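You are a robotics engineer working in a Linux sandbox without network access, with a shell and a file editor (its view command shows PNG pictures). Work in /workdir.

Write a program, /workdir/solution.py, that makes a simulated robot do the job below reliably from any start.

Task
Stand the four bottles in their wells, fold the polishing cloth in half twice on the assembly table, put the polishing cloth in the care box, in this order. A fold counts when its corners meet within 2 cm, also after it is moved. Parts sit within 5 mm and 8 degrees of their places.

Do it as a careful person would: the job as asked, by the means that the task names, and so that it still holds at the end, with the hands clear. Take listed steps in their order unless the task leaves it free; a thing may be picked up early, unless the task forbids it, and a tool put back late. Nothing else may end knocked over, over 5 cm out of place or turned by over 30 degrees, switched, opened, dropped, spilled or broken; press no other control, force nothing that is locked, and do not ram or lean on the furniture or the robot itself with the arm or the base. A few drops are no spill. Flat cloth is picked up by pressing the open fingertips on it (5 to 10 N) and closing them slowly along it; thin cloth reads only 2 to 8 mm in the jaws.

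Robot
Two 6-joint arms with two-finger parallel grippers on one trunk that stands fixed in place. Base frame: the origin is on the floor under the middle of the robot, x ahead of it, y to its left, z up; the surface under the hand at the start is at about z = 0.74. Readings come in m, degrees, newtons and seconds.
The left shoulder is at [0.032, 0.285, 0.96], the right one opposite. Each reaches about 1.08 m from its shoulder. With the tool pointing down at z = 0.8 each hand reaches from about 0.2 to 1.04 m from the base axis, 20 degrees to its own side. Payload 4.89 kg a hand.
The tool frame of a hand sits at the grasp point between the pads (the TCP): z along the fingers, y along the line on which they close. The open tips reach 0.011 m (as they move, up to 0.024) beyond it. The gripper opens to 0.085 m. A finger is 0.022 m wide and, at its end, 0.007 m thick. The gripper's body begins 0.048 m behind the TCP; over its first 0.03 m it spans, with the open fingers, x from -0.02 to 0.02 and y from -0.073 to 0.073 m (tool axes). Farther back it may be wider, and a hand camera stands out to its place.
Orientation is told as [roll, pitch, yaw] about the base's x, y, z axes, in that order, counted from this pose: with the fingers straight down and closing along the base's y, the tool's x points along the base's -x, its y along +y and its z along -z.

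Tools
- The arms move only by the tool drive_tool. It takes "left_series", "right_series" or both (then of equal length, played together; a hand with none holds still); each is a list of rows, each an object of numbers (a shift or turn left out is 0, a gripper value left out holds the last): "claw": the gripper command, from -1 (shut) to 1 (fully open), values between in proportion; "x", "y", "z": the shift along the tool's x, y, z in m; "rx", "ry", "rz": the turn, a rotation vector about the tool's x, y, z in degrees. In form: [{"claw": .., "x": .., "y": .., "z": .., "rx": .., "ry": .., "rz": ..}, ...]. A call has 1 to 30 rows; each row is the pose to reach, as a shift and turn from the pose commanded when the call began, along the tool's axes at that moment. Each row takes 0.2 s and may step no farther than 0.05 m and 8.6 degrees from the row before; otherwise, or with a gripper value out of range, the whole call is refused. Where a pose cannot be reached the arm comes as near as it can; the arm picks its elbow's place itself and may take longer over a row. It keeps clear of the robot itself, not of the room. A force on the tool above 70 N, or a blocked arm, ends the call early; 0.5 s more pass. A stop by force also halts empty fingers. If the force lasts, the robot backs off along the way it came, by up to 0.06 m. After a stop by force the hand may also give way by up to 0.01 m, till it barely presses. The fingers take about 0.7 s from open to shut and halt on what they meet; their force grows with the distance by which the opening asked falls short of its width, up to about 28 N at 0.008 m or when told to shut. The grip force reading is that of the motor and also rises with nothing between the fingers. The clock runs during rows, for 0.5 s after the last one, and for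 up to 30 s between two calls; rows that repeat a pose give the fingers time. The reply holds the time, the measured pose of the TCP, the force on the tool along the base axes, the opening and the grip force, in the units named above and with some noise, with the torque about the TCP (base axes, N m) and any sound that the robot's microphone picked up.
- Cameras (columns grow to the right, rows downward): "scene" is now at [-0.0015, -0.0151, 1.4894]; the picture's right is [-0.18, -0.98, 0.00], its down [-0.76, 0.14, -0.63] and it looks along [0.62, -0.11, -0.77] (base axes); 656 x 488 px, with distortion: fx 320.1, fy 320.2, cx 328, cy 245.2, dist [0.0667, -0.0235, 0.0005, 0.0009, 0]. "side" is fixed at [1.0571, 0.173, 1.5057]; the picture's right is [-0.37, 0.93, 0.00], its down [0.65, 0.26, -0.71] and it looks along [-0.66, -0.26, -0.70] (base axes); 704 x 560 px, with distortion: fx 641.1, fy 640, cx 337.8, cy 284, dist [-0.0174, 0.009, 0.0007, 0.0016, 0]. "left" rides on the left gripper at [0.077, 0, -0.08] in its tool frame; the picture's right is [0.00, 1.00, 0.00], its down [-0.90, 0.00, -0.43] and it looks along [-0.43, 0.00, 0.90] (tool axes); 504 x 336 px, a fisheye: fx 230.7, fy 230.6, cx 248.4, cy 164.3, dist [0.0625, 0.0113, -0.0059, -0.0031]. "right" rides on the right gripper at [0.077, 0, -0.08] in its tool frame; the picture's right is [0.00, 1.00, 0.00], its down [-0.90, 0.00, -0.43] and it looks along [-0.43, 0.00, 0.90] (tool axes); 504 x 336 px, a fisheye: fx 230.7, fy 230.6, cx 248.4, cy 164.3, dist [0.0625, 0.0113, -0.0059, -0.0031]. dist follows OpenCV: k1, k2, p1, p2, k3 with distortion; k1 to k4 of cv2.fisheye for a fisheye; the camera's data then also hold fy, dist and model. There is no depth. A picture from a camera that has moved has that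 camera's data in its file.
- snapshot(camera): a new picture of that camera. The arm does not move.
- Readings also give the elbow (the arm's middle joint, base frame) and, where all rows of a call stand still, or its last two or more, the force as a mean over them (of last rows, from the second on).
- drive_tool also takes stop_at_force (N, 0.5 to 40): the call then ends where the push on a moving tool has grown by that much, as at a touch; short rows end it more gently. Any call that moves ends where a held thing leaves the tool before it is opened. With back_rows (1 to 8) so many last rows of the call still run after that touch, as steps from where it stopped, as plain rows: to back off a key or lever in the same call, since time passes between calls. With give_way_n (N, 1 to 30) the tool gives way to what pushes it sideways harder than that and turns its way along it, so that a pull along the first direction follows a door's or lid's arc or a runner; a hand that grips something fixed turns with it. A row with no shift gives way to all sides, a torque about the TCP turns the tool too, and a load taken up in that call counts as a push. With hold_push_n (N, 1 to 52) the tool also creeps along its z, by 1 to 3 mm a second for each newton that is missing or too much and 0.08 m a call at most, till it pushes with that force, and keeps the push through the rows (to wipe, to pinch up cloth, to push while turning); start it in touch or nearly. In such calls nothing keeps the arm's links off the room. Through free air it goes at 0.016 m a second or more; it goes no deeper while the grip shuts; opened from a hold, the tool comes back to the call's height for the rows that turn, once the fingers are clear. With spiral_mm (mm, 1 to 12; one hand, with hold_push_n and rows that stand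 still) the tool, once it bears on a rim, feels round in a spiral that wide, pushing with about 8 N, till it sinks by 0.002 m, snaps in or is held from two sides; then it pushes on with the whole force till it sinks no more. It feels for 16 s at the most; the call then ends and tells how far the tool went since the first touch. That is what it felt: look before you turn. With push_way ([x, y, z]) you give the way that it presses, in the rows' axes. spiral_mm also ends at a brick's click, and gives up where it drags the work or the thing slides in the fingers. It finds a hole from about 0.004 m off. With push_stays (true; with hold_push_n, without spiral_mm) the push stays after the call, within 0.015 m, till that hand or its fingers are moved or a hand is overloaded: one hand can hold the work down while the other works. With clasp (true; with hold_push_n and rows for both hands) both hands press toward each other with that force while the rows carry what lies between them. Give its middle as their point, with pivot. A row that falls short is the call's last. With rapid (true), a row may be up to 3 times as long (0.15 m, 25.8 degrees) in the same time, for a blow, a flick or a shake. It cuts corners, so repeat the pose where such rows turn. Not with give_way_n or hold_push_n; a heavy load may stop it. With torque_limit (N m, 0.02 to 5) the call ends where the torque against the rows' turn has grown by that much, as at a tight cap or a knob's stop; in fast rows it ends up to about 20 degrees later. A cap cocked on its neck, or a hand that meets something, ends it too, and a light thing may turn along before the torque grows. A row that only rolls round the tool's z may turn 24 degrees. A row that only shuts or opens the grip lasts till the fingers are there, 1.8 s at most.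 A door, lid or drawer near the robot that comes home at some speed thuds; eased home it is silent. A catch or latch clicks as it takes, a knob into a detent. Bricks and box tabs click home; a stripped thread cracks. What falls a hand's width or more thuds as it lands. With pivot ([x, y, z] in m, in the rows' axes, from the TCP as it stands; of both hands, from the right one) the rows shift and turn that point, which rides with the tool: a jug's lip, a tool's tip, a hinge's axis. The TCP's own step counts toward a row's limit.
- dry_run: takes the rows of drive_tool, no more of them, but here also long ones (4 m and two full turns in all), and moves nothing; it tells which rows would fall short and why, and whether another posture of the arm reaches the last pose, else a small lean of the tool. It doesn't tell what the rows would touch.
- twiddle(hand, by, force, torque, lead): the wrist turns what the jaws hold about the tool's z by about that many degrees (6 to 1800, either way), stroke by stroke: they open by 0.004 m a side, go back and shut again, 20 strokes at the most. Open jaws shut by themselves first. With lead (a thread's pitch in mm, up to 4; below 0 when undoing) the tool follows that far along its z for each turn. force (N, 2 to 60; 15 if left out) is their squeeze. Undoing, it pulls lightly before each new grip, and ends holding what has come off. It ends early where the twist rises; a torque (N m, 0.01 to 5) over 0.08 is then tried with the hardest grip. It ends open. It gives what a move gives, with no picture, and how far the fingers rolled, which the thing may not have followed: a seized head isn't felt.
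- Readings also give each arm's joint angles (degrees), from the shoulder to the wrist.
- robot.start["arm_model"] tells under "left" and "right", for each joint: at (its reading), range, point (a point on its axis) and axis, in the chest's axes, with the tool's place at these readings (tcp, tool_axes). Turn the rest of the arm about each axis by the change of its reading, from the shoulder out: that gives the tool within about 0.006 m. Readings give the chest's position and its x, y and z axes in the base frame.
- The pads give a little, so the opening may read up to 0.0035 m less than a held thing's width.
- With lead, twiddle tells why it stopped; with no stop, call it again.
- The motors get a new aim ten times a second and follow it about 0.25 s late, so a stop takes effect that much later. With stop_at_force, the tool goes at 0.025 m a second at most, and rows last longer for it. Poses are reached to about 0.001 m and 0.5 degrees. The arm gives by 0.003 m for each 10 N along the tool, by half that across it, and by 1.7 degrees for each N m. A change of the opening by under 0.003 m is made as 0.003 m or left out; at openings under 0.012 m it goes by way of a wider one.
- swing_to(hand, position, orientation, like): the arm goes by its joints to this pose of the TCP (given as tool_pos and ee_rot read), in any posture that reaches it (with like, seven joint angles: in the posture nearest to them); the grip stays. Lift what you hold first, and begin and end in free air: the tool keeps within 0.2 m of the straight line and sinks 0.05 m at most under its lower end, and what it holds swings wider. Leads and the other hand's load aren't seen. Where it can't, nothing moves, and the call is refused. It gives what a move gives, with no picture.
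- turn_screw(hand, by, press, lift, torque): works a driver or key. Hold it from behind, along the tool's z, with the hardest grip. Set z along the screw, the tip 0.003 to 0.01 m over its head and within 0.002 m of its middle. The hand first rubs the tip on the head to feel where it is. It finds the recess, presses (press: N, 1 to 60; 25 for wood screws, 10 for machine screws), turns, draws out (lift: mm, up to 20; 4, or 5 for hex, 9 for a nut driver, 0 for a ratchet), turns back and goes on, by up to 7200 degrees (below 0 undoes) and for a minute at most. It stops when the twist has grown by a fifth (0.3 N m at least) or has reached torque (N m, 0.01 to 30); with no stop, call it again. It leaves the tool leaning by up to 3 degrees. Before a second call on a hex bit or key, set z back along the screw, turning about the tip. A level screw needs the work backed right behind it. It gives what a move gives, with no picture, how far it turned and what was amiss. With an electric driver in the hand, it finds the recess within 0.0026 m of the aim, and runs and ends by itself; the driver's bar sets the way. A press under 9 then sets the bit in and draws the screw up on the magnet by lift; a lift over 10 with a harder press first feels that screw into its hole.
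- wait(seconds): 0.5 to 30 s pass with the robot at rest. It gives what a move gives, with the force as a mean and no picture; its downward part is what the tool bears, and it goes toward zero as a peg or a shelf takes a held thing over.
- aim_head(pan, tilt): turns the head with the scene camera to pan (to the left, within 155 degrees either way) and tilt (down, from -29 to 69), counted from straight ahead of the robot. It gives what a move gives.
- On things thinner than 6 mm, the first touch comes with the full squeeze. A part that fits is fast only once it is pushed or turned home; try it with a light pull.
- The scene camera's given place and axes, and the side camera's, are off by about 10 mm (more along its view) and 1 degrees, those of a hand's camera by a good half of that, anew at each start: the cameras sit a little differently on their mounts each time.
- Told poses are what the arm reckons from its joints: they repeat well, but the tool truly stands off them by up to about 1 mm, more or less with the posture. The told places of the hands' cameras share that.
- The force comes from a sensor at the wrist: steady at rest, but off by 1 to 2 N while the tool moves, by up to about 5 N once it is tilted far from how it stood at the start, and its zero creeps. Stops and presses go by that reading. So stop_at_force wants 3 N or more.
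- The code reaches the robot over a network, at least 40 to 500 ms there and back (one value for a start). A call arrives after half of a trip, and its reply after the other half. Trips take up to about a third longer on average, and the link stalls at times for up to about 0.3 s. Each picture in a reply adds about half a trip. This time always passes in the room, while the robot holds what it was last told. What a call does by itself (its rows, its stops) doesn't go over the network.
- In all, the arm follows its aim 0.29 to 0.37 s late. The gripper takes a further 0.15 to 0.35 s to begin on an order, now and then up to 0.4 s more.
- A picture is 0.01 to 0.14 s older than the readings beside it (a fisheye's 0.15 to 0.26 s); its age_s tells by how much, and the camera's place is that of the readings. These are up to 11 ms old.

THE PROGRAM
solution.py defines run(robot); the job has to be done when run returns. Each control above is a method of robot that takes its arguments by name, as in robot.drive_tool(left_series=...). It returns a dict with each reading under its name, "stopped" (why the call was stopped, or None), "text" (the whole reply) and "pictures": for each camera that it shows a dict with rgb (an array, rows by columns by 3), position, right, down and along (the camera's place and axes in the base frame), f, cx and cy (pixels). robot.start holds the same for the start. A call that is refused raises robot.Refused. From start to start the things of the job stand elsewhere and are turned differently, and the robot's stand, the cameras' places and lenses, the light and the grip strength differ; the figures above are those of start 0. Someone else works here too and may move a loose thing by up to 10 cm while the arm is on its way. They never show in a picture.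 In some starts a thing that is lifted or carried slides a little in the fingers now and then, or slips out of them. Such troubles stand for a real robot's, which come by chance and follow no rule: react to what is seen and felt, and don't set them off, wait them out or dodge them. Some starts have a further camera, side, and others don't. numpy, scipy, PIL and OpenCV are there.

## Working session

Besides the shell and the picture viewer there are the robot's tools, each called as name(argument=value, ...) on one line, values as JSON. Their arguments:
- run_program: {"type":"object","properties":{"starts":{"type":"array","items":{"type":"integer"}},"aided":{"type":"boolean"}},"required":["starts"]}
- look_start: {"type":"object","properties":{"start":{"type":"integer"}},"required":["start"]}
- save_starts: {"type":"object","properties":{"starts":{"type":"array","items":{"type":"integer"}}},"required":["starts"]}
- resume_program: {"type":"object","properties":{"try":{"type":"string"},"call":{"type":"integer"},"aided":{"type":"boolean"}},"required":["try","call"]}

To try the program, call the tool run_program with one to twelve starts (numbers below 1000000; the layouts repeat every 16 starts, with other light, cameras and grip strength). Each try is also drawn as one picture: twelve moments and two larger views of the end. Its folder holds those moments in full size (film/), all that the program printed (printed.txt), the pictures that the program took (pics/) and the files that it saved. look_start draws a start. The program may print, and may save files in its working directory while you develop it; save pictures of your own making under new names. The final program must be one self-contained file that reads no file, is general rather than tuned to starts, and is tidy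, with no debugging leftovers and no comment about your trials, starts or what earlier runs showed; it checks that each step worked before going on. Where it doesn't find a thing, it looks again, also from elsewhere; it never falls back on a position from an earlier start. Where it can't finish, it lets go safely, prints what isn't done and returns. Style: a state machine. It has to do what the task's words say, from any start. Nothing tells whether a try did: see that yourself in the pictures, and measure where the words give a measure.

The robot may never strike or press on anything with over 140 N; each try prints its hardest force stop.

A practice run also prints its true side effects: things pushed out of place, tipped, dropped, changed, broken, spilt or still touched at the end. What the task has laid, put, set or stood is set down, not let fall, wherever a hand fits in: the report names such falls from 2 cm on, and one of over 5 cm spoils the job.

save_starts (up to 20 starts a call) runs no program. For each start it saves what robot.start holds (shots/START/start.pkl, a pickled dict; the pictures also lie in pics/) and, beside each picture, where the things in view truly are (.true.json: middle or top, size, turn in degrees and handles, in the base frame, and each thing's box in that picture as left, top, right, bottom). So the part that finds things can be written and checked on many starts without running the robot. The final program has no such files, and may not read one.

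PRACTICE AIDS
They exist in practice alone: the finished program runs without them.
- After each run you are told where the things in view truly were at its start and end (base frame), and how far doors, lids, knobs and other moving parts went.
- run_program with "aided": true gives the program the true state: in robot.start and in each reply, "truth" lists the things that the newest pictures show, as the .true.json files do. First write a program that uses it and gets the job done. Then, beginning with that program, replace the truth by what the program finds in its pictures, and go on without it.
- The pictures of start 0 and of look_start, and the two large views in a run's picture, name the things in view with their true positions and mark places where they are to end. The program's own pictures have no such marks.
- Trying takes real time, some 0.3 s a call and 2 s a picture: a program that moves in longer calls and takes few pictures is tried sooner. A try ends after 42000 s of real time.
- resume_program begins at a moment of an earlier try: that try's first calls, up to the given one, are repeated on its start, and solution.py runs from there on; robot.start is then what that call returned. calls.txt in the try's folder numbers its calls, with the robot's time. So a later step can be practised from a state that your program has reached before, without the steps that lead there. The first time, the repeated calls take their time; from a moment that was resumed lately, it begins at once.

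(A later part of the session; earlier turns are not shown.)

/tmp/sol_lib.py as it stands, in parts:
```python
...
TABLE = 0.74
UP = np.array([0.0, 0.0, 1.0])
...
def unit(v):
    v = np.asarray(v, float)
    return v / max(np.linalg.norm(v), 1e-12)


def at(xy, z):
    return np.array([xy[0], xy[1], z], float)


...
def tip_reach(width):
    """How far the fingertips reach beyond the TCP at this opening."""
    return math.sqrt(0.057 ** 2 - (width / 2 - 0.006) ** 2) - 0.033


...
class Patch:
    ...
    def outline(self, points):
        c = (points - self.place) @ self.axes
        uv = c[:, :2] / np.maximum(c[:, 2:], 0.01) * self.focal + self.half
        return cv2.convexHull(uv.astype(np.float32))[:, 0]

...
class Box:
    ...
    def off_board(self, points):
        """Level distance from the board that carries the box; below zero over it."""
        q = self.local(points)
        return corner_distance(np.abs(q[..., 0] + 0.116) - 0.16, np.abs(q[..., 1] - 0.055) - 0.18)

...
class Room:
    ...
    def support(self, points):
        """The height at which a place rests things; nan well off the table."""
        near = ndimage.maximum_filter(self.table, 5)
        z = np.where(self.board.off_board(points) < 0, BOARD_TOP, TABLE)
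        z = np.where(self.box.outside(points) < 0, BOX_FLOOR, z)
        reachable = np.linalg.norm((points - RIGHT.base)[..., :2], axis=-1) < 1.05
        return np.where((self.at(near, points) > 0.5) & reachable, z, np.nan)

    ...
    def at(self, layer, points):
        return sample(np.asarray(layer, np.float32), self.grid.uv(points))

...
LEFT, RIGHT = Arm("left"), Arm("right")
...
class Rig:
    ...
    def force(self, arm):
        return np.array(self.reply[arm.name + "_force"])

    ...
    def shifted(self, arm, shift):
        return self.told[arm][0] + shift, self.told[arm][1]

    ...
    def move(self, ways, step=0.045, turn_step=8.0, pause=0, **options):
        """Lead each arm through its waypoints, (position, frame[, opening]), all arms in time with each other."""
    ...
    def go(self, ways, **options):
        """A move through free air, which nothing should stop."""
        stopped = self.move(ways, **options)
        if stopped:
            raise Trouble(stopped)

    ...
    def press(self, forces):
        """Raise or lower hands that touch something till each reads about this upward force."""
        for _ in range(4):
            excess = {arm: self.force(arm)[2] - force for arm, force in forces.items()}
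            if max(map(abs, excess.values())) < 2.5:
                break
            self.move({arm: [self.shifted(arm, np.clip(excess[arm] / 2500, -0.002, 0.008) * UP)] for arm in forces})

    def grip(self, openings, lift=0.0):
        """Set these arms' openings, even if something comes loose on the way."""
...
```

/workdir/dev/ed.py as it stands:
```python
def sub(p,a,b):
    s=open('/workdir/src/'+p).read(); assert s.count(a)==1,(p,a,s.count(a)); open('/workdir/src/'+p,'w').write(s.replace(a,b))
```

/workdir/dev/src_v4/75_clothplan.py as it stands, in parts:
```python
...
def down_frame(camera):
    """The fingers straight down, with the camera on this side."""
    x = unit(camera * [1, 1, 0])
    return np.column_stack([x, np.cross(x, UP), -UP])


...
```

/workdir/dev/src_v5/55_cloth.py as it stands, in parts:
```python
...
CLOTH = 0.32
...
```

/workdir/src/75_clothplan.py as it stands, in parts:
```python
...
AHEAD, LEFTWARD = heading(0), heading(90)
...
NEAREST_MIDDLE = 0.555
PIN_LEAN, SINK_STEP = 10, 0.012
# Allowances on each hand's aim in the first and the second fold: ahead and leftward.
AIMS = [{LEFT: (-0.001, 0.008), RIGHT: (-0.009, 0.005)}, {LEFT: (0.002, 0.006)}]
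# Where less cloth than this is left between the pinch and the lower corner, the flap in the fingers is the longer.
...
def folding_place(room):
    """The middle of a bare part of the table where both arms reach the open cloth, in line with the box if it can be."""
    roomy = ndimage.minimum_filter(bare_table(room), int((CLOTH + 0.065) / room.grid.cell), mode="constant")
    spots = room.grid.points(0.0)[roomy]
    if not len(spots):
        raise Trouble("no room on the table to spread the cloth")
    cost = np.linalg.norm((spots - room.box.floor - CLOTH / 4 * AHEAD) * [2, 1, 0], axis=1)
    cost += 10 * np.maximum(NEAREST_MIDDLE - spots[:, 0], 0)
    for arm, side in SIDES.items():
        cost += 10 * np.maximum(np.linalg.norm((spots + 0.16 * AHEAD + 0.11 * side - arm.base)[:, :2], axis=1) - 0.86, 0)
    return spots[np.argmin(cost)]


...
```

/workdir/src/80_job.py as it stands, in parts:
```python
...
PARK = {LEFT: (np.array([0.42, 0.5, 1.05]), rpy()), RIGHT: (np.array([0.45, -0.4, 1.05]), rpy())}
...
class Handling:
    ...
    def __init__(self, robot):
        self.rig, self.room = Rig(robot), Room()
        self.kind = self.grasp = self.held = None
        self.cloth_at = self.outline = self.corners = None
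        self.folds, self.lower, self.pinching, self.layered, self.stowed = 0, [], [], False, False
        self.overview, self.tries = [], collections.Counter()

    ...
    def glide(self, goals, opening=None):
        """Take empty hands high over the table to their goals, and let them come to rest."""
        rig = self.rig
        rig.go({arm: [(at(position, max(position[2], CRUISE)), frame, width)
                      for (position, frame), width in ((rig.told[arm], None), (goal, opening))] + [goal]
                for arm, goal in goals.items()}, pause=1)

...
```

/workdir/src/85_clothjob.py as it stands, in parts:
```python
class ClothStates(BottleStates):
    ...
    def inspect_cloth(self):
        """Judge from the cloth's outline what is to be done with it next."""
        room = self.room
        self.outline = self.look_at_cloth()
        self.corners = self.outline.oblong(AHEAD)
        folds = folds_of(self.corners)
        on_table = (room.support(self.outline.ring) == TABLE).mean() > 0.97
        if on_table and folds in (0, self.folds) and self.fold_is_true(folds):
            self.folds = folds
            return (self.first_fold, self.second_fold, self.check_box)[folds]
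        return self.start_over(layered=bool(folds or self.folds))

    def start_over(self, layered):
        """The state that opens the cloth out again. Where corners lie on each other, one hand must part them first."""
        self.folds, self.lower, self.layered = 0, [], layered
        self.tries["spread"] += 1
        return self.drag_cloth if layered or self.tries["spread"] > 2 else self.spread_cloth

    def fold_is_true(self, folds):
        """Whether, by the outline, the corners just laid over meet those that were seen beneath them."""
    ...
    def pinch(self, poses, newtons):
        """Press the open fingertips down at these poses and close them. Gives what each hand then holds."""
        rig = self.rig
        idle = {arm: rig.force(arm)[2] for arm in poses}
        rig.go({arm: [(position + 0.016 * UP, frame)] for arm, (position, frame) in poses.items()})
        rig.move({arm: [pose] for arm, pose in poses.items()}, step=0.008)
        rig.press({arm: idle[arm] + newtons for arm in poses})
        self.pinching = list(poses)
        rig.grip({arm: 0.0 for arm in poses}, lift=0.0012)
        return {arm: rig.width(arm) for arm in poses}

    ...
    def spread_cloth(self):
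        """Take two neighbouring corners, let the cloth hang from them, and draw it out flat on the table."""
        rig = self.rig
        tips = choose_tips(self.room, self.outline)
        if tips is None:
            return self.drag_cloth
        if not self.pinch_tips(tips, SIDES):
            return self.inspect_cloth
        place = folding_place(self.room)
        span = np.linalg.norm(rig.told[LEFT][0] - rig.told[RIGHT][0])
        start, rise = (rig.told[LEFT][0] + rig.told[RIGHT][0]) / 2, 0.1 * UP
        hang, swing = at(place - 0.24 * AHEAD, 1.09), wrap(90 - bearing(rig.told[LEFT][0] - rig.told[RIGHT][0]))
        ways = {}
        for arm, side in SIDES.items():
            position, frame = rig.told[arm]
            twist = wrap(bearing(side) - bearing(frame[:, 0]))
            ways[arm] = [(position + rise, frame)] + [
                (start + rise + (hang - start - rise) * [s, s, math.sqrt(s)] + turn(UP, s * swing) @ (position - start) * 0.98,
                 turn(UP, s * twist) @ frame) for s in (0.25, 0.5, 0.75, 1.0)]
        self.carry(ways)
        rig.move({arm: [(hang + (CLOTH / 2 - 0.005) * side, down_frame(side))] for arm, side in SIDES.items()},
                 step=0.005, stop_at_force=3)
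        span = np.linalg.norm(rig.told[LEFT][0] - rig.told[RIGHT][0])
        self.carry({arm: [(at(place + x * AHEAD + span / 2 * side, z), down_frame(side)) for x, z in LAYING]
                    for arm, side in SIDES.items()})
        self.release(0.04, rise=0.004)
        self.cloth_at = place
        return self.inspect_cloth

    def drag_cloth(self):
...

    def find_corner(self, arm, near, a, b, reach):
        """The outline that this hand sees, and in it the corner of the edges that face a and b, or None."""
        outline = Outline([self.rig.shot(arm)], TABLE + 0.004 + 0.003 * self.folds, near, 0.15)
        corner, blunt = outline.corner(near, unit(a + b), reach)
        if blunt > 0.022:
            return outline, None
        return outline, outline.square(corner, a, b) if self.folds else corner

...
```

```bash
cd /workdir; for s in 39 41 43 46 47 49 52; do echo "--- $s"; awk '/inspect_cloth/{f=1} f' runs/071_start$s/printed.txt | grep -E "==|seen|play|pinch call|lower" | cut -c1-230; done
```

```text
--- 39
    seen None area 0.0195 CLOTH (618 59 4) (591 -42 2) (462 35 3) (678 -58 12) open 0.22 top 0.822
    pinch call 101 pic 34 l(474 22 25)F(-1.6 -1.3 6.4)w6.5 r(659 -54 24)F(-0.8 0.4 6.8)w2.9 CLOTH (618 60 4) (591 -42 2) (463 37 3) (679 -57 13) open 0.20 top 0.821
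      play {'stop_at_force': 3} l(325 129 351)F(-0.1 -0.8 -0.1)w5.3 r(326 -139 350)F(-0.4 0.7 -1.0)w2.9 stopped in row 10 (left hand): the force on the tool changed by as muc
    seen ('(417 -196) (725 -169) (708 146) (394 125)', array([309., 315., 314., 322.])) area 0.0974 CLOTH (416 -197 3) (396 124 3) (708 146 3) (723 -170 3) open 1.00 top 0.749
    pinch call 116 pic 38 l(700 96 25)F(-1.9 0.8 11.0)w5.3 r(708 -126 26)F(-3.3 -0.6 11.4)w10.1 CLOTH (423 -185 3) (422 136 3) (679 136 26) (717 -163 7) open 0.92 top 0.767
  == fold0 max 0 CLOTH (423 -185 3) (422 136 3) (679 136 26) (717 -163 7) open 0.92 top 0.767
    seen ('(424 -185) (735 -166) (726 148) (421 135)', array([312., 314., 305., 320.])) area 0.0962 CLOTH (422 -185 3) (423 136 3) (726 145 3) (731 -167 4) open 0.98 top 0.757
    pinch call 133 pic 44 l(715 100 25)F(-1.2 0.4 8.3)w6.0 r(714 -120 26)F(-0.9 0.4 12.0)w7.2 CLOTH (428 -179 3) (440 142 3) (724 138 11) (729 -162 4) open 0.93 top 0.761
  == fold1 c2-c1 [  3. -10.   6.] c3-c0 [-11.  14.  11.] max 18 CLOTH (427 -179 3) (440 142 3) (443 132 9) (416 -165 14) open 0.52 top 0.770
    lower [array([441., 143.]), array([ 429., -179.])]
    seen ('(415 -165) (578 -172) (600 147) (443 141)', array([163., 320., 158., 307.])) area 0.0506 CLOTH (427 -179 3) (440 142 3) (443 132 9) (416 -165 14) open 0.52 top 0.770
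    pinch call 148 pic 49 l(476 -158 26)F(0.5 -0.6 8.9)w7.2 CLOTH (440 -177 11) (436 125 3) (439 117 9) (424 -162 40) open 0.49 top 0.780
  == fold2 c0-c1 [ 20. -11.  21.] c3-c1 [ 8. -4. 12.] c2-c1 [7. 3. 5.] max 23 CLOTH (456 114 24) (436 125 3) (443 128 8) (444 121 15) open 0.28 top 0.795
    lower [array([438., 129.])]
    seen ('(420 -20) (584 -40) (597 130) (440 130)', array([165., 170., 157., 151.])) area 0.0264 CLOTH (456 114 24) (436 125 3) (443 128 8) (444 121 15) open 0.28 top 0.796
    pinch call 164 pic 54 r(512 -24 31)F(2.7 -0.5 16.7)w12.7 CLOTH (456 94 29) (435 110 3) (442 114 8) (444 106 15) open 0.25 top 0.789
  ==  c0-c1 [11. -9. 22.] c3-c1 [ 9.  2. 12.] c2-c1 [ 7. 11.  5.] max 20 CLOTH (414 -373 41) (403 -364 19) (410 -353 24) (412 -362 31) open 0.28 top 0.795
  == box c0-c1 [11. -9. 22.] c3-c1 [ 9.  2. 12.] c2-c1 [ 7. 11.  5.] max 20 CLOTH (414 -373 41) (403 -364 19) (410 -353 24) (412 -362 31) open 0.28 top 0.795
  == box c0-c1 [10. -5. 21.] c3-c1 [10.  3. 13.] c2-c1 [8. 6. 7.] max 11 CLOTH (414 -337 40) (404 -332 19) (412 -326 26) (414 -329 32) open 0.28 top 0.794
--- 41
    seen None area 0.0176 CLOTH (541 105 4) (536 0 2) (398 48 4) (625 4 11) open 0.21 top 0.823
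    pinch call 101 pic 34 l(412 37 24)F(-2.1 1.6 10.2)w3.5 r(606 6 24)F(-1.4 -0.6 10.5)w4.5 CLOTH (541 105 3) (536 0 2) (397 51 6) (624 7 12) open 0.19 top 0.820
      play {'stop_at_force': 3} l(326 182 350)F(0.5 0.0 -0.1)w3.2 r(324 -91 349)F(0.4 0.7 0.5)w3.8 stopped in row 11 (right hand): the force on the tool changed by as mu
    seen ('(410 -105) (722 -97) (719 216) (406 214)', array([312., 313., 313., 319.])) area 0.0967 CLOTH (407 -109 3) (405 214 3) (716 217 3) (720 -95 5) open 0.98 top 0.747
    pinch call 116 pic 38 l(703 173 26)F(-0.5 -0.2 10.4)w5.8 r(704 -50 26)F(-0.6 -0.1 11.7)w6.1 CLOTH (420 -107 3) (417 215 3) (701 204 31) (712 -89 4) open 0.94 top 0.771
  == fold1 c2-c1 [4. 0. 6.] c3-c0 [-9. 14. 12.] max 17 CLOTH (419 -107 3) (416 214 3) (420 214 9) (410 -93 15) open 0.52 top 0.761
    lower [array([417., 217.]), array([ 421., -106.])]
    seen ('(419 -104) (571 -95) (578 223) (421 218)', array([152., 318., 158., 323.])) area 0.0509 CLOTH (419 -107 3) (416 214 3) (420 214 9) (410 -93 15) open 0.52 top 0.761
    pinch call 131 pic 43 l(470 -83 28)F(1.0 1.6 13.7)w8.0 CLOTH (436 -107 5) (413 196 3) (417 195 9) (417 -87 41) open 0.49 top 0.781
  == fold2 c0-c1 [15. -1. 22.] c3-c1 [ 3. -1. 14.] c2-c1 [4. 0. 6.] max 15 CLOTH (428 195 25) (413 196 3) (417 196 9) (416 195 17) open 0.27 top 0.779
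    lower [array([414., 202.])]
    seen ('(407 46) (572 47) (572 206) (414 197)', array([165., 159., 158., 152.])) area 0.0253 CLOTH (428 195 25) (413 196 3) (417 196 9) (416 195 17) open 0.27 top 0.779
    pinch call 147 pic 48 r(500 59 31)F(-1.1 -2.8 17.9)w12.8 CLOTH (432 181 29) (414 184 3) (419 185 9) (418 183 16) open 0.25 top 0.782
  ==  c0-c1 [ 3. -3. 24.] c3-c1 [ 7.  4. 12.] c2-c1 [6. 5. 5.] max 9 CLOTH (413 -317 43) (410 -314 19) (416 -309 24) (417 -310 31) open 0.27 top 0.794
  == box c0-c1 [ 3. -3. 24.] c3-c1 [ 7.  4. 12.] c2-c1 [6. 5. 5.] max 9 CLOTH (413 -317 43) (410 -314 19) (416 -309 24) (417 -310 31) open 0.27 top 0.794
  == box c0-c1 [ 3. -1. 22.] c3-c1 [ 7.  0. 14.] c2-c1 [ 6. -1.  6.] max 7 CLOTH (415 -276 41) (412 -275 19) (418 -276 25) (419 -275 33) open 0.27 top 0.792
--- 43
    seen None area 0.0174 CLOTH (616 230 4) (548 150 2) (469 272 4) (623 101 10) open 0.21 top 0.819
    pinch call 114 pic 37 l(470 253 23)F(-3.0 0.0 7.5)w3.6 r(609 114 25)F(-1.7 -0.1 8.3)w3.2 CLOTH (617 231 3) (548 151 2) (467 274 6) (624 104 9) open 0.19 top 0.817
      play {'stop_at_force': 3} l(324 274 350)F(-0.1 -0.1 0.4)w3.6 r(326 17 350)F(0.5 -0.4 -0.5)w2.9 stopped in row 9 (left hand): the force on the tool changed by as much
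    seen ('(412 -16) (713 -5) (724 311) (414 301)', array([301., 316., 310., 317.])) area 0.0964 CLOTH (411 -19 3) (413 302 3) (725 310 3) (717 -7 3) open 1.00 top 0.750
    pinch call 129 pic 41 l(711 266 25)F(-1.7 0.6 10.9)w5.6 r(707 40 27)F(-0.6 0.6 11.4)w5.6 CLOTH (419 -17 3) (426 302 3) (721 305 15) (712 3 9) open 0.93 top 0.764
  == fold1 c2-c1 [-2.  2.  6.] c3-c0 [-2. 13. 14.] max 13 CLOTH (415 -16 3) (427 302 3) (425 304 9) (413 -3 17) open 0.51 top 0.761
    lower [array([425., 302.]), array([420., -15.])]
    seen ('(414 -14) (569 -5) (585 310) (425 306)', array([155., 316., 160., 320.])) area 0.0502 CLOTH (415 -16 3) (427 302 3) (425 304 9) (413 -3 17) open 0.51 top 0.761
    pinch call 144 pic 46 l(474 7 27)F(0.3 -0.6 10.9)w8.1 CLOTH (432 -23 17) (425 287 3) (422 288 9) (419 -2 43) open 0.49 top 0.783
  == fold2 c0-c1 [ 1. -5. 19.] c3-c1 [-1.  1. 12.] c2-c1 [-2.  1.  6.] max 7 CLOTH (426 282 22) (425 287 3) (423 288 9) (424 288 15) open 0.28 top 0.778
    lower [array([422., 291.])]
    seen ('(411 134) (574 139) (584 292) (420 287)', array([163., 153., 164., 154.])) area 0.0251 CLOTH (426 282 22) (425 287 3) (423 288 9) (424 288 15) open 0.28 top 0.778
    pinch call 161 pic 51 r(505 151 32)F(0.0 3.2 14.2)w16.8 CLOTH (427 267 24) (426 272 3) (424 273 9) (425 273 15) open 0.24 top 0.783
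  ==  c0-c1 [-12.   0.  19.] c3-c1 [ 3.  8. 11.] c2-c1 [1. 5. 5.] max 17 CLOTH (411 -221 38) (423 -221 19) (424 -216 24) (426 -213 30) open 0.27 top 0.791
  == box c0-c1 [-12.   0.  19.] c3-c1 [ 3.  8. 11.] c2-c1 [1. 5. 5.] max 17 CLOTH (411 -221 38) (423 -221 19) (424 -216 24) (426 -213 30) open 0.27 top 0.792
  == box c0-c1 [-12.   3.  19.] c3-c1 [ 3.  4. 11.] c2-c1 [1. 4. 5.] max 15 CLOTH (412 -176 38) (424 -179 19) (425 -175 24) (427 -175 30) open 0.27 top 0.791
--- 46
    seen None area 0.0177 CLOTH (631 247 4) (593 149 2) (478 238 4) (680 127 10) open 0.21 top 0.818
    pinch call 113 pic 37 l(487 223 24)F(-0.4 0.7 3.8)w5.3 r(664 133 24)F(-1.5 -1.0 7.4)w3.3 CLOTH (631 247 3) (593 149 2) (477 240 7) (680 130 10) open 0.19 top 0.816
      play {'stop_at_force': 3} l(325 284 350)F(0.1 0.2 -0.6)w4.3 r(327 6 352)F(0.3 0.5 -0.1)w2.6 stopped in row 11 (right hand): the force on the tool changed by as mu
    seen ('(416 -31) (721 -14) (712 305) (398 289)', array([305., 319., 315., 321.])) area 0.0974 CLOTH (414 -35 3) (396 288 3) (709 301 3) (718 -16 3) open 1.00 top 0.749
    pinch call 127 pic 41 l(698 257 26)F(-1.0 0.5 12.3)w5.0 r(706 29 26)F(-1.3 0.7 8.2)w5.0 CLOTH (421 -29 3) (412 293 3) (704 296 20) (723 -7 5) open 0.94 top 0.765
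  == fold1 c2-c1 [4. 5. 6.] c3-c0 [-5. 11. 11.] max 12 CLOTH (419 -28 3) (409 292 3) (413 297 9) (414 -17 14) open 0.53 top 0.762
    lower [array([412., 295.]), array([423., -29.])]
    seen ('(418 -25) (573 -12) (572 307) (413 301)', array([156., 319., 159., 326.])) area 0.0513 CLOTH (419 -28 3) (409 292 3) (413 297 9) (414 -17 14) open 0.53 top 0.762
    pinch call 142 pic 46 l(474 -2 28)F(0.4 3.0 12.2)w11.9 CLOTH (435 -30 13) (407 274 3) (411 280 9) (423 -9 44) open 0.48 top 0.784
  == fold2 c0-c1 [12.  5. 22.] c3-c1 [ 6.  7. 12.] c2-c1 [4. 5. 5.] max 13 CLOTH (420 278 25) (408 273 3) (412 278 8) (414 280 15) open 0.27 top 0.780
    lower [array([409., 283.])]
    seen ('(405 127) (569 133) (570 288) (412 280)', array([165., 155., 158., 154.])) area 0.0253 CLOTH (420 278 25) (408 273 3) (412 278 8) (414 280 15) open 0.27 top 0.780
    pinch call 158 pic 51 r(500 141 29)F(-0.1 2.3 11.2)w27.1 CLOTH (422 268 26) (410 264 3) (414 269 8) (416 271 15) open 0.25 top 0.779
  ==  c0-c1 [-1. 10. 22.] c3-c1 [ 7. 15. 12.] c2-c1 [ 8. 12.  5.] max 17 CLOTH (415 -209 41) (416 -219 19) (424 -207 24) (423 -204 31) open 0.27 top 0.792
  == box c0-c1 [-1. 10. 22.] c3-c1 [ 7. 15. 12.] c2-c1 [ 8. 12.  5.] max 17 CLOTH (415 -209 41) (416 -219 19) (424 -207 24) (423 -204 31) open 0.27 top 0.792
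  == box c0-c1 [-1.  7. 25.] c3-c1 [ 8.  8. 13.] c2-c1 [8. 7. 6.] max 11 CLOTH (416 -176 44) (417 -183 19) (425 -176 25) (425 -175 32) open 0.27 top 0.792
--- 47
    seen None area 0.0172 CLOTH (706 86 3) (629 14 2) (563 144 4) (696 -45 11) open 0.21 top 0.821
    pinch call 112 pic 37 l(565 128 24)F(-1.9 1.1 10.6)w3.6 r(682 -29 25)F(-0.1 0.1 7.3)w3.2 CLOTH (706 86 3) (629 14 2) (563 147 7) (698 -43 11) open 0.20 top 0.821
      play {'stop_at_force': 3} l(375 173 348)F(-0.2 0.3 -0.2)w3.6 r(375 -82 349)F(-0.1 2.1 0.0)w2.7 stopped in row 9 (left hand): the force on the tool changed by as much
    seen ('(464 -121) (771 -108) (772 207) (455 198)', array([308., 316., 317., 319.])) area 0.0978 CLOTH (463 -124 3) (456 199 3) (770 206 3) (770 -111 3) open 1.00 top 0.748
    pinch call 126 pic 41 l(757 160 26)F(-0.6 1.2 11.9)w4.8 r(760 -63 27)F(-0.5 1.6 9.7)w4.8 CLOTH (473 -118 3) (472 204 3) (765 199 20) (766 -101 11) open 0.94 top 0.766
  == fold1 c2-c1 [1. 4. 6.] c3-c0 [-6. 14. 15.] max 15 CLOTH (471 -118 3) (469 203 3) (470 207 9) (465 -104 18) open 0.53 top 0.761
    lower [array([473., 205.]), array([ 474., -118.])]
    seen ('(472 -115) (626 -103) (630 214) (471 209)', array([154., 318., 159., 324.])) area 0.0511 CLOTH (471 -118 3) (469 203 3) (470 207 9) (465 -104 18) open 0.53 top 0.761
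    pinch call 141 pic 46 l(526 -94 28)F(0.0 1.9 12.6)w8.0 CLOTH (482 -112 14) (467 185 3) (467 188 9) (473 -95 45) open 0.49 top 0.785
  == fold2 c0-c1 [12. -1. 21.] c3-c1 [ 4.  0. 12.] c2-c1 [1. 3. 5.] max 12 CLOTH (478 184 24) (466 185 3) (467 188 8) (470 185 15) open 0.26 top 0.779
    lower [array([467., 193.])]
    seen ('(463 39) (626 43) (627 194) (468 188)', array([163., 151., 159., 149.])) area 0.0249 CLOTH (478 184 24) (466 185 3) (467 188 8) (470 185 15) open 0.26 top 0.779
    pinch call 157 pic 51 r(557 50 33)F(1.8 2.7 14.1)w13.2 CLOTH (483 171 30) (470 174 3) (471 178 8) (474 174 14) open 0.25 top 0.781
  ==  c0-c1 [-1. -1. 26.] c3-c1 [ 6.  3. 13.] c2-c1 [5. 8. 5.] max 11 CLOTH (474 -310 45) (475 -309 19) (480 -301 24) (481 -306 32) open 0.26 top 0.794
  == box c0-c1 [-1. -1. 26.] c3-c1 [ 6.  3. 13.] c2-c1 [5. 8. 5.] max 11 CLOTH (474 -310 45) (475 -309 19) (480 -301 24) (481 -306 32) open 0.26 top 0.794
  == box c0-c1 [-1.  2. 20.] c3-c1 [ 6.  3. 12.] c2-c1 [6. 3. 7.] max 7 CLOTH (473 -276 39) (474 -278 19) (480 -275 26) (480 -275 31) open 0.26 top 0.794
--- 49
    seen None area 0.0171 CLOTH (620 21 4) (581 -77 2) (466 12 4) (668 -100 10) open 0.21 top 0.819
    pinch call 114 pic 37 l(478 -3 25)F(-0.8 0.5 8.1)w3.3 r(650 -93 24)F(-0.8 -1.0 7.5)w2.6 CLOTH (620 21 3) (581 -77 2) (466 14 7) (668 -97 10) open 0.19 top 0.818
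      play {'stop_at_force': 3} l(426 73 350)F(-0.2 -0.7 -0.1)w3.3 r(426 -183 351)F(0.5 1.1 -0.7)w2.6 stopped in row 9 (left hand): the force on the tool changed by as much
    seen ('(516 -222) (823 -204) (823 113) (510 97)', array([307., 316., 313., 318.])) area 0.0972 CLOTH (513 -224 3) (508 97 3) (820 110 3) (822 -206 3) open 1.00 top 0.748
    pinch call 128 pic 41 l(807 65 27)F(-1.7 -0.8 13.5)w5.3 r(810 -160 26)F(-0.8 1.7 8.2)w4.0 CLOTH (525 -222 3) (522 97 3) (811 105 21) (828 -195 11) open 0.93 top 0.764
  == fold1 c2-c1 [-3.  0.  6.] c3-c0 [-6. 10.  9.] max 12 CLOTH (524 -222 3) (518 98 3) (515 98 9) (518 -212 12) open 0.52 top 0.761
    lower [array([523.,  97.]), array([ 527., -221.])]
    seen ('(523 -219) (679 -205) (679 111) (517 100)', array([156., 316., 162., 319.])) area 0.0509 CLOTH (524 -222 3) (518 98 3) (515 98 9) (518 -212 12) open 0.52 top 0.761
    pinch call 144 pic 46 l(579 -198 29)F(2.1 0.5 12.9)w7.6 CLOTH (536 -216 17) (516 80 3) (512 79 9) (527 -199 44) open 0.49 top 0.784
  == fold2 c0-c1 [ 7. -8. 20.] c3-c1 [ 3. -2. 11.] c2-c1 [-4.  0.  5.] max 14 CLOTH (523 72 23) (516 80 3) (512 80 8) (519 78 14) open 0.27 top 0.780
    lower [array([514.,  84.])]
    seen ('(511 -71) (676 -62) (676 93) (514 81)', array([165., 155., 162., 152.])) area 0.0249 CLOTH (523 72 23) (516 80 3) (512 80 8) (519 78 14) open 0.27 top 0.780
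    pinch call 160 pic 51 r(608 -57 31)F(0.0 0.3 16.1)w11.6 CLOTH (527 58 28) (518 68 3) (515 68 8) (522 66 14) open 0.24 top 0.785
  ==  c0-c1 [ -8. -14.  19.] c3-c1 [ 3. -1. 12.] c2-c1 [-2.  0.  6.] max 17 CLOTH (510 -420 38) (518 -406 19) (516 -406 25) (521 -407 31) open 0.27 top 0.792
  == box c0-c1 [ -8. -14.  19.] c3-c1 [ 3. -1. 12.] c2-c1 [-2.  0.  6.] max 17 CLOTH (510 -420 38) (518 -406 19) (516 -406 25) (521 -407 31) open 0.27 top 0.792
  == box c0-c1 [-10.  -4.  19.] c3-c1 [ 3.  0. 11.] c2-c1 [-1. -1.  5.] max 14 CLOTH (510 -379 38) (520 -375 19) (519 -376 24) (523 -375 30) open 0.26 top 0.790
--- 52
    seen None area 0.0179 CLOTH (682 243 3) (631 151 2) (529 255 4) (714 118 9) open 0.21 top 0.818
    pinch call 158 pic 46 l(534 242 24)F(-1.7 0.6 7.5)w3.6 r(698 126 24)F(-0.8 -2.3 7.7)w3.2 CLOTH (682 243 3) (631 151 2) (526 259 6) (714 120 9) open 0.19 top 0.818
      play {'stop_at_force': 3} l(375 274 350)F(-0.3 -0.1 -0.7)w3.2 r(375 17 349)F(-0.2 0.0 -0.9)w2.9 stopped in row 9 (left hand): the force on the tool changed by as much
    seen ('(464 -21) (769 -8) (771 309) (453 300)', array([306., 318., 318., 322.])) area 0.0983 CLOTH (461 -24 3) (454 299 3) (769 307 3) (769 -10 3) open 1.00 top 0.749
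    pinch call 172 pic 50 l(757 264 26)F(-1.0 -0.2 10.4)w4.7 r(757 37 26)F(-1.8 0.2 10.4)w6.5 CLOTH (470 -21 3) (470 301 3) (765 301 21) (763 1 10) open 0.94 top 0.767
  == fold1 c2-c1 [0. 3. 5.] c3-c0 [-5. 14. 14.] max 15 CLOTH (469 -20 3) (467 301 3) (467 304 8) (464 -6 17) open 0.52 top 0.761
    lower [array([469., 302.]), array([472., -20.])]
    seen ('(471 -18) (625 -5) (628 312) (469 306)', array([154., 317., 160., 323.])) area 0.0515 CLOTH (469 -20 3) (467 301 3) (467 304 8) (464 -6 17) open 0.52 top 0.761
    pinch call 187 pic 55 l(526 5 27)F(0.2 3.7 13.7)w11.9 CLOTH (483 -18 15) (465 283 3) (465 286 8) (471 2 43) open 0.49 top 0.783
  == fold2 c0-c1 [ 9. -2. 20.] c3-c1 [ 6.  5. 12.] c2-c1 [0. 3. 5.] max 10 CLOTH (475 280 23) (466 282 3) (466 285 8) (472 287 15) open 0.27 top 0.780
    lower [array([465., 290.])]
    seen ('(461 136) (624 137) (627 294) (466 287)', array([163., 157., 161., 151.])) area 0.0256 CLOTH (475 280 23) (466 282 3) (466 285 8) (472 287 15) open 0.27 top 0.780
    pinch call 203 pic 60 r(553 148 32)F(-2.9 3.1 14.4)w13.3 CLOTH (476 265 26) (466 266 3) (466 270 8) (472 272 15) open 0.23 top 0.783
  ==  c0-c1 [-6. -5. 21.] c3-c1 [ 9.  6. 12.] c2-c1 [2. 3. 5.] max 19 CLOTH (461 -219 40) (467 -214 19) (469 -211 24) (476 -208 31) open 0.27 top 0.792
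  == box c0-c1 [-6. -5. 21.] c3-c1 [ 9.  6. 12.] c2-c1 [2. 3. 5.] max 19 CLOTH (461 -219 40) (467 -214 19) (469 -211 24) (476 -208 31) open 0.27 top 0.792
  == box c0-c1 [-5.  0. 24.] c3-c1 [ 8.  3. 10.] c2-c1 [3. 2. 4.] max 13 CLOTH (463 -178 43) (468 -178 19) (471 -176 23) (476 -175 29) open 0.26 top 0.791
```

```bash
cd /workdir; cp -r src dev/src_v6; python3 - <<'E'
import sys; sys.path.insert(0,'dev')
from ed import sub
sub('75_clothplan.py',"RIGHT: (-0.009, 0.005)}","RIGHT: (-0.0075, 0.004)}")
sub('75_clothplan.py',"""    cost += 10 * np.maximum(NEAREST_MIDDLE - spots[:, 0], 0)
""","""    cost += 10 * np.maximum(NEAREST_MIDDLE - spots[:, 0], 0)
    cost += 4 * np.maximum(CLOTH / 2 + 3.5 * FINGER_ROOM - room.board.off_board(spots), 0)
""")
sub('75_clothplan.py',"""PIN_LEAN, SINK_STEP = 10, 0.012
""","""# The bare table that a fingertip needs beside an edge that it pinches.
FINGER_ROOM = 0.02
PIN_LEAN, SINK_STEP = 10, 0.012
""")
sub('85_clothjob.py',"""        on_table = (room.support(self.outline.ring) == TABLE).mean() > 0.97
        if on_table and folds in (0, self.folds) and self.fold_is_true(folds):
            self.folds = folds
            return (self.first_fold, self.second_fold, self.check_box)[folds]
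        return self.start_over(layered=bool(folds or self.folds))
""","""        on_table = (room.support(self.outline.ring) == TABLE).mean() > 0.97
        gap = room.board.off_board(self.outline.ring).min()
        if folds == 0 and self.smooth and on_table and gap > FINGER_ROOM:
            return self.first_fold
        if folds and folds == self.folds and self.fold_is_true(folds):
            if on_table and gap > 0.7 * FINGER_ROOM:
                return self.second_fold if folds == 1 else self.check_box
            return self.slide_cloth
        return self.start_over(layered=folds != 0 and bool(folds or self.folds))
""")
sub('85_clothjob.py',"""        self.pinching = list(poses)
        rig.grip({arm: 0.0 for arm in poses}, lift=0.0012)""","""        self.pinching, self.smooth = list(poses), False
        rig.grip({arm: 0.0 for arm in poses}, lift=0.0012)""")
sub('85_clothjob.py',"""        self.cloth_at = place
        return self.inspect_cloth
""","""        self.cloth_at, self.smooth = place, True
        return self.inspect_cloth
""")
sub('85_clothjob.py',"""    def find_corner(self, arm, near, a, b, reach):""","""    def slide_cloth(self):
        \"\"\"Draw the folded cloth, with a fingertip on its leading edge, back to where it is best taken.\"\"\"
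        rig, middle = self.rig, self.outline.middle
        shift = folding_place(self.room) - CLOTH / 4 * (AHEAD - (self.folds - 1) * LEFTWARD) - middle * [1, 1, 0]
        way = unit(shift)
        edge = self.outline.edge(middle, way)
        self.tries["slide"] += 1
        if self.tries["slide"] > 3 or edge is None:
            return self.start_over(layered=True)
        start = at(edge - 0.03 * way, TABLE + tip_reach(0.0)), down_frame(LEFTWARD)
        self.glide({RIGHT: PARK[RIGHT], LEFT: (start[0] + 0.05 * UP, start[1])}, 0.0)
        idle = rig.force(LEFT)[2]
        rig.move({LEFT: [start]}, step=0.004, stop_at_force=3)
        rig.press({LEFT: idle + 4.0})
        rig.go({LEFT: [rig.shifted(LEFT, shift)]}, step=0.008, pause=1)
        rig.go({LEFT: [rig.shifted(LEFT, 0.06 * UP)]})
        self.cloth_at = middle + shift
        return self.inspect_cloth

    def find_corner(self, arm, near, a, b, reach):""")
sub('80_job.py',"""        self.folds, self.lower, self.pinching, self.layered, self.stowed = 0, [], [], False, False
""","""        self.folds, self.lower, self.pinching = 0, [], []
        self.smooth = self.layered = self.stowed = False
""")
E
cat src/55_cloth.py; cat dev/build.sh
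```

```text
# ---------------------------------------------------------------- seeing the cloth

CLOTH = 0.32


class Tip:
    """A pointed place of the cloth's outline, the way it points, and how much it looks like a corner."""

    def __init__(self, point, out, sharpness):
        self.point, self.out, self.sharpness = point, out, sharpness


class Outline:
    """The cloth's outline on a level plane: a ring of points, anticlockwise, one for each millimetre."""

    def __init__(self, shots, z, centre, half, bottles=()):
        grid = Grid(centre, half, 0.001 if half < 0.2 else 0.0015)
        points = grid.points(z)
        green = np.full(grid.shape, np.inf, np.float32)
        for shot in shots:
            known = shot.known * ~silhouette_mask(shot.lens, bottles)
            layers = sample(np.dstack([shot.colour("green"), known]), shot.lens.project(points))
            green = np.where(layers[..., 1] > 0.9, np.minimum(green, layers[..., 0]), green)
        seen = np.isfinite(green)
        mask = cv2.morphologyEx((seen & (green > 0.5)).astype(np.uint8), cv2.MORPH_OPEN, np.ones((2, 2), np.uint8))
        mask = ndimage.binary_fill_holes(largest_part(mask > 0))
        self.area = mask.sum() * grid.cell ** 2
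        if self.area < 0.002:
            raise Trouble("the cloth is not seen")
        ring = grid.xy(max(cv2.findContours(mask.astype(np.uint8), cv2.RETR_EXTERNAL, cv2.CHAIN_APPROX_NONE)[0],
                           key=len)[:, 0])
        ring = ndimage.gaussian_filter1d(ring, 1.0, axis=0, mode="wrap")
        ring = ring if cv2.contourArea(ring.astype(np.float32), oriented=True) > 0 else ring[::-1]
        ring = np.vstack([ring, ring[:1]])
        run = np.r_[0, np.cumsum(np.linalg.norm(np.diff(ring, axis=0), axis=1))]
        marks = np.arange(0, run[-1], 0.001)
        self.ring = np.column_stack([np.interp(marks, run, ring[:, 0]), np.interp(marks, run, ring[:, 1]), 0 * marks])
        clear = ndimage.binary_erosion(seen, iterations=3).astype(np.float32)
        self.seen = sample(clear, grid.uv(self.ring)) > 0.9
        self.middle = at(grid.xy(np.argwhere(mask).mean(0)[::-1]), 0.0)

    def _stretch(self, index, first, last):
        return np.arange(index + first, index + last + 1) % len(self.ring)

    def tips(self):
        """The pointed places, the most corner-like first."""
        ring, sharpness, out = self.ring, 0.0, 0.0
        for reach in (10, 30):
            a, b = ring - np.roll(ring, reach, 0), np.roll(ring, -reach, 0) - ring
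            bend = np.degrees(np.arctan2(np.cross(a, b)[:, 2], (a * b).sum(1)))
            sharpness, out = sharpness + np.minimum(bend, 100 + 0.1 * bend) / 180, a - b
        seen = ndimage.minimum_filter1d(self.seen, 25, mode="wrap")
        peaks = np.flatnonzero((sharpness == ndimage.maximum_filter1d(sharpness, 41, mode="wrap")) & seen)
        return [Tip(ring[i], unit(out[i]), sharpness[i]) for i in peaks[np.argsort(-sharpness[peaks])]
                if sharpness[i] > 0.5]

    def corner(self, near, out, reach):
        """The corner that points this way near a place, and by how much it is blunt; None if it isn't seen."""
        close = np.flatnonzero(np.linalg.norm(self.ring - near, axis=1) < reach + 0.01)
        if not len(close):
            return None, np.inf
        index = close[np.argmax(self.ring[close] @ out)]
        tip = self.ring[index]
        if np.linalg.norm(tip - near) > reach or not self.seen[self._stretch(index, -15, 15)].all():
            return None, np.inf
        lines = []
        for side in (self._stretch(index, -45, -8), self._stretch(index, 8, 45)):
            points = self.ring[side[self.seen[side]], :2]
            normal = np.linalg.svd(points - points.mean(0))[2][1]
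            lines.append([*normal, normal @ points.mean(0)])
        lines = np.array(lines)
        if abs(np.linalg.det(lines[:, :2])) < 0.85:
            return tip, 0.02
        meet = at(np.linalg.solve(lines[:, :2], lines[:, 2]), 0.0)
        return meet, np.linalg.norm(meet - tip)

    def edge(self, near, out):
        """Where the edge that faces this way passes by a place; None if it isn't seen there."""
        offset = self.ring - near
        close = (np.abs(offset @ np.cross(UP, out)) < 0.011) & (np.abs(offset @ out) < 0.025) & self.seen
        return near + out * np.percentile(offset[close] @ out, 70) if close.sum() > 8 else None

    def square(self, near, a, b):
        """Where the edges that face a and b would meet, whatever steps the layers make at the corner itself."""
        edges = [self.edge(near - 0.035 * other, out) for out, other in ((a, b), (b, a))]
        if edges[0] is None or edges[1] is None:
            return None
        return near + a * ((edges[0] - near) @ a) + b * ((edges[1] - near) @ b)

    def oblong(self, ahead):
        """The corners (near right, far right, far left, near left) if the outline is an oblong; else None."""
        rect = cv2.boxPoints(cv2.minAreaRect(self.ring[:, :2].astype(np.float32)))
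        sides = [unit(at(side, 0.0)) for side in rect - np.roll(rect, 1, 0)]
        ahead = max(sides, key=lambda side: side @ ahead)
        left, corners = np.cross(UP, ahead), []
        for out in (-ahead - left, ahead - left, ahead + left, left - ahead):
            corner, blunt = self.corner(at(rect[np.argmax(rect @ out[:2])], 0.0), unit(out), 0.04)
            if blunt > 0.016:
                return None
            corners.append(corner)
        corners = np.array(corners)
        filled = self.area / cv2.contourArea(corners[:, :2].astype(np.float32))
        return corners if abs(filled - 1) < 0.08 else None


def sides_of(corners):
    """The lengths of the right, far, left and near side."""
    return np.linalg.norm(np.roll(corners, -1, 0) - corners, axis=1)
#!/bin/bash
# usage: build.sh [extra files appended]
cd /workdir; for f in src/*.py; do cat $f; echo; echo; done | python3 -c "import sys; sys.stdout.write(sys.stdin.read().rstrip()+'\n')" > solution.py
for f in "$@"; do cat $f >> solution.py; done
python3 -B -c "import solution"; wc -l solution.py
```

```bash
cd /workdir; for d in runs/0[4-7]*; do n=$(grep -c "\] survey" $d/printed.txt); a=$(grep -c ADOPTED $d/printed.txt); t=$(grep -E "^[a-z_]+: " $d/printed.txt | cut -c1-70 | tr '\n' '|'); [ "$n" -gt 1 -o "$a" -gt 0 -o -n "$t" ] && echo "$d survey $n adopted $a $t"; done; ls runs/071_start52; tail -5 runs/071_start52/calls.txt
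```

```text
runs/051_start33 survey 1 adopted 1 
runs/054_start34 survey 3 adopted 0 
runs/054_start37 survey 2 adopted 0 drag_cloth: stopped in row 16 (left hand): the held thing left the too|drag_cloth: stopped in row 15 (left hand): the held thing left the too|drag_cloth: the cloth has left the fingers|
runs/054_start44 survey 3 adopted 0 choose_bottle: no bottle that is left is seen within reach|choose_bottle: no bottle that is left is seen within reach|choose_bottle: no bottle that is left is seen within reach|
runs/063_start60 survey 3 adopted 0 
runs/064_start42 survey 3 adopted 0 survey: the right hand fell short|
runs/065_start42 survey 0 adopted 0 time_s: 175.2|left_tool_pos: [0.4198, 0.5001, 1.05]|left_ee_rot: [0.1, -0.1, 0.2]|left_force: [-0.1, -0.6, 0.1]|left_moment: [0.09, -0.03, 0.0]|left_gripper_width: 0.0851|left_grasp_force: 0.0|left_elbow: [-0.0551, 0.335, 1.36]|right_tool_pos: [0.6736, -0.2489, 0.813]|right_ee_rot: [-0.5, -64.8, -57.5]|right_force: [-1.7, -2.2, -0.1]|right_moment: [0.07, -0.2, 0.34]|right_gripper_width: 0.0479|right_grasp_force: 41.5|right_elbow: [0.3561, -0.2869, 1.2339]|time_s: 177.3|left_tool_pos: [0.4198, 0.5001, 1.05]|left_ee_rot: [0.1, -0.1, 0.2]|left_force: [-0.2, -0.6, 0.1]|left_moment: [0.1, -0.04, 0.0]|left_gripper_width: 0.0851|left_grasp_force: 0.0|left_elbow: [-0.0551, 0.335, 1.36]|right_tool_pos: [0.6737, -0.2489, 0.8131]|right_ee_rot: [-0.5, -64.8, -57.4]|right_force: [-1.9, -1.9, -0.5]|right_moment: [0.07, -0.22, 0.35]|right_gripper_width: 0.0479|right_grasp_force: 41.3|time_s: 178.6|left_tool_pos: [0.4198, 0.5001, 1.05]|left_ee_rot: [0.1, -0.1, 0.2]|left_force: [-0.1, -0.8, 0.3]|left_moment: [0.12, -0.02, 0.0]|left_gripper_width: 0.0851|left_grasp_force: 0.1|left_elbow: [-0.0551, 0.335, 1.36]|right_tool_pos: [0.6737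, -0.2489, 0.8131]|right_ee_rot: [-0.5, -64.8, -57.4]|right_force: [-2.0, -2.3, -0.5]|right_moment: [0.09, -0.18, 0.37]|right_gripper_width: 0.0599|right_grasp_force: 0.0|time_s: 180.2|left_tool_pos: [0.4193, 0.4998, 1.0507]|left_ee_rot: [0.2, -0.2, 0.2]|left_force: [0.4, -1.2, 0.4]|left_moment: [0.16, 0.02, 0.01]|left_gripper_width: 0.0851|left_grasp_force: 0.1|left_elbow: [-0.0551, 0.334, 1.36]|right_tool_pos: [0.6989, -0.2563, 0.7832]|right_ee_rot: [6.0, -64.6, -67.5]|right_force: [13.5, -0.4, -10.8]|right_moment: [5.43, 2.21, 3.39]|right_gripper_width: 0.0728|right_grasp_force: 0.0|
runs/067_start45 survey 3 adopted 0 first_fold: the fingers have not all the layers of the cloth's edge|
runs/071_start39 survey 1 adopted 0 first_fold: the fingers have not all the layers of the cloth's edge|
runs/071_start40 survey 1 adopted 0 second_fold: the fingers have not all the layers of the cloth's edge|second_fold: the fingers have not all the layers of the cloth's edge|
runs/071_start43 survey 1 adopted 1 
calls.txt
film
film.png
p001_left.pkl
p002_right.pkl
p003_right.pkl
p004_right.pkl
p005_right.pkl
p006_right.pkl
p007_right.pkl
p008_right.pkl
p009_right.pkl
p010_right.pkl
p011_right.pkl
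p012_right.pkl
p013_right.pkl
p014_right.pkl
p015_right.pkl
p016_right.pkl
p017_right.pkl
p018_right.pkl
p019_right.pkl
p020_right.pkl
p021_right.pkl
p022_right.pkl
p023_right.pkl
p024_right.pkl
p025_right.pkl
p026_right.pkl
p027_right.pkl
p028_right.pkl
p029_right.pkl
p030_right.pkl
p031_right.pkl
p032_right.pkl
p033_right.pkl
p034_right.pkl
p035_right.pkl
p036_right.pkl
p037_right.pkl
p038_right.pkl
p039_right.pkl
p040_right.pkl
p041_left.pkl
p042_right.pkl
p043_left.pkl
p044_right.pkl
p045_left.pkl
p046_right.pkl
p047_left.pkl
p048_right.pkl
p049_left.pkl
p050_right.pkl
p051_left.pkl
p052_right.pkl
p053_left.pkl
p054_right.pkl
p055_left.pkl
p056_left.pkl
p057_left.pkl
p058_right.pkl
p059_right.pkl
p060_right.pkl
p061_right.pkl
p062_right.pkl
pics
printed.txt
solution.py
212 416.3 s drive_tool
213 418.8 s drive_tool
214 419.1 s snapshot
215 420.5 s wait
216 422.8 s drive_tool
```

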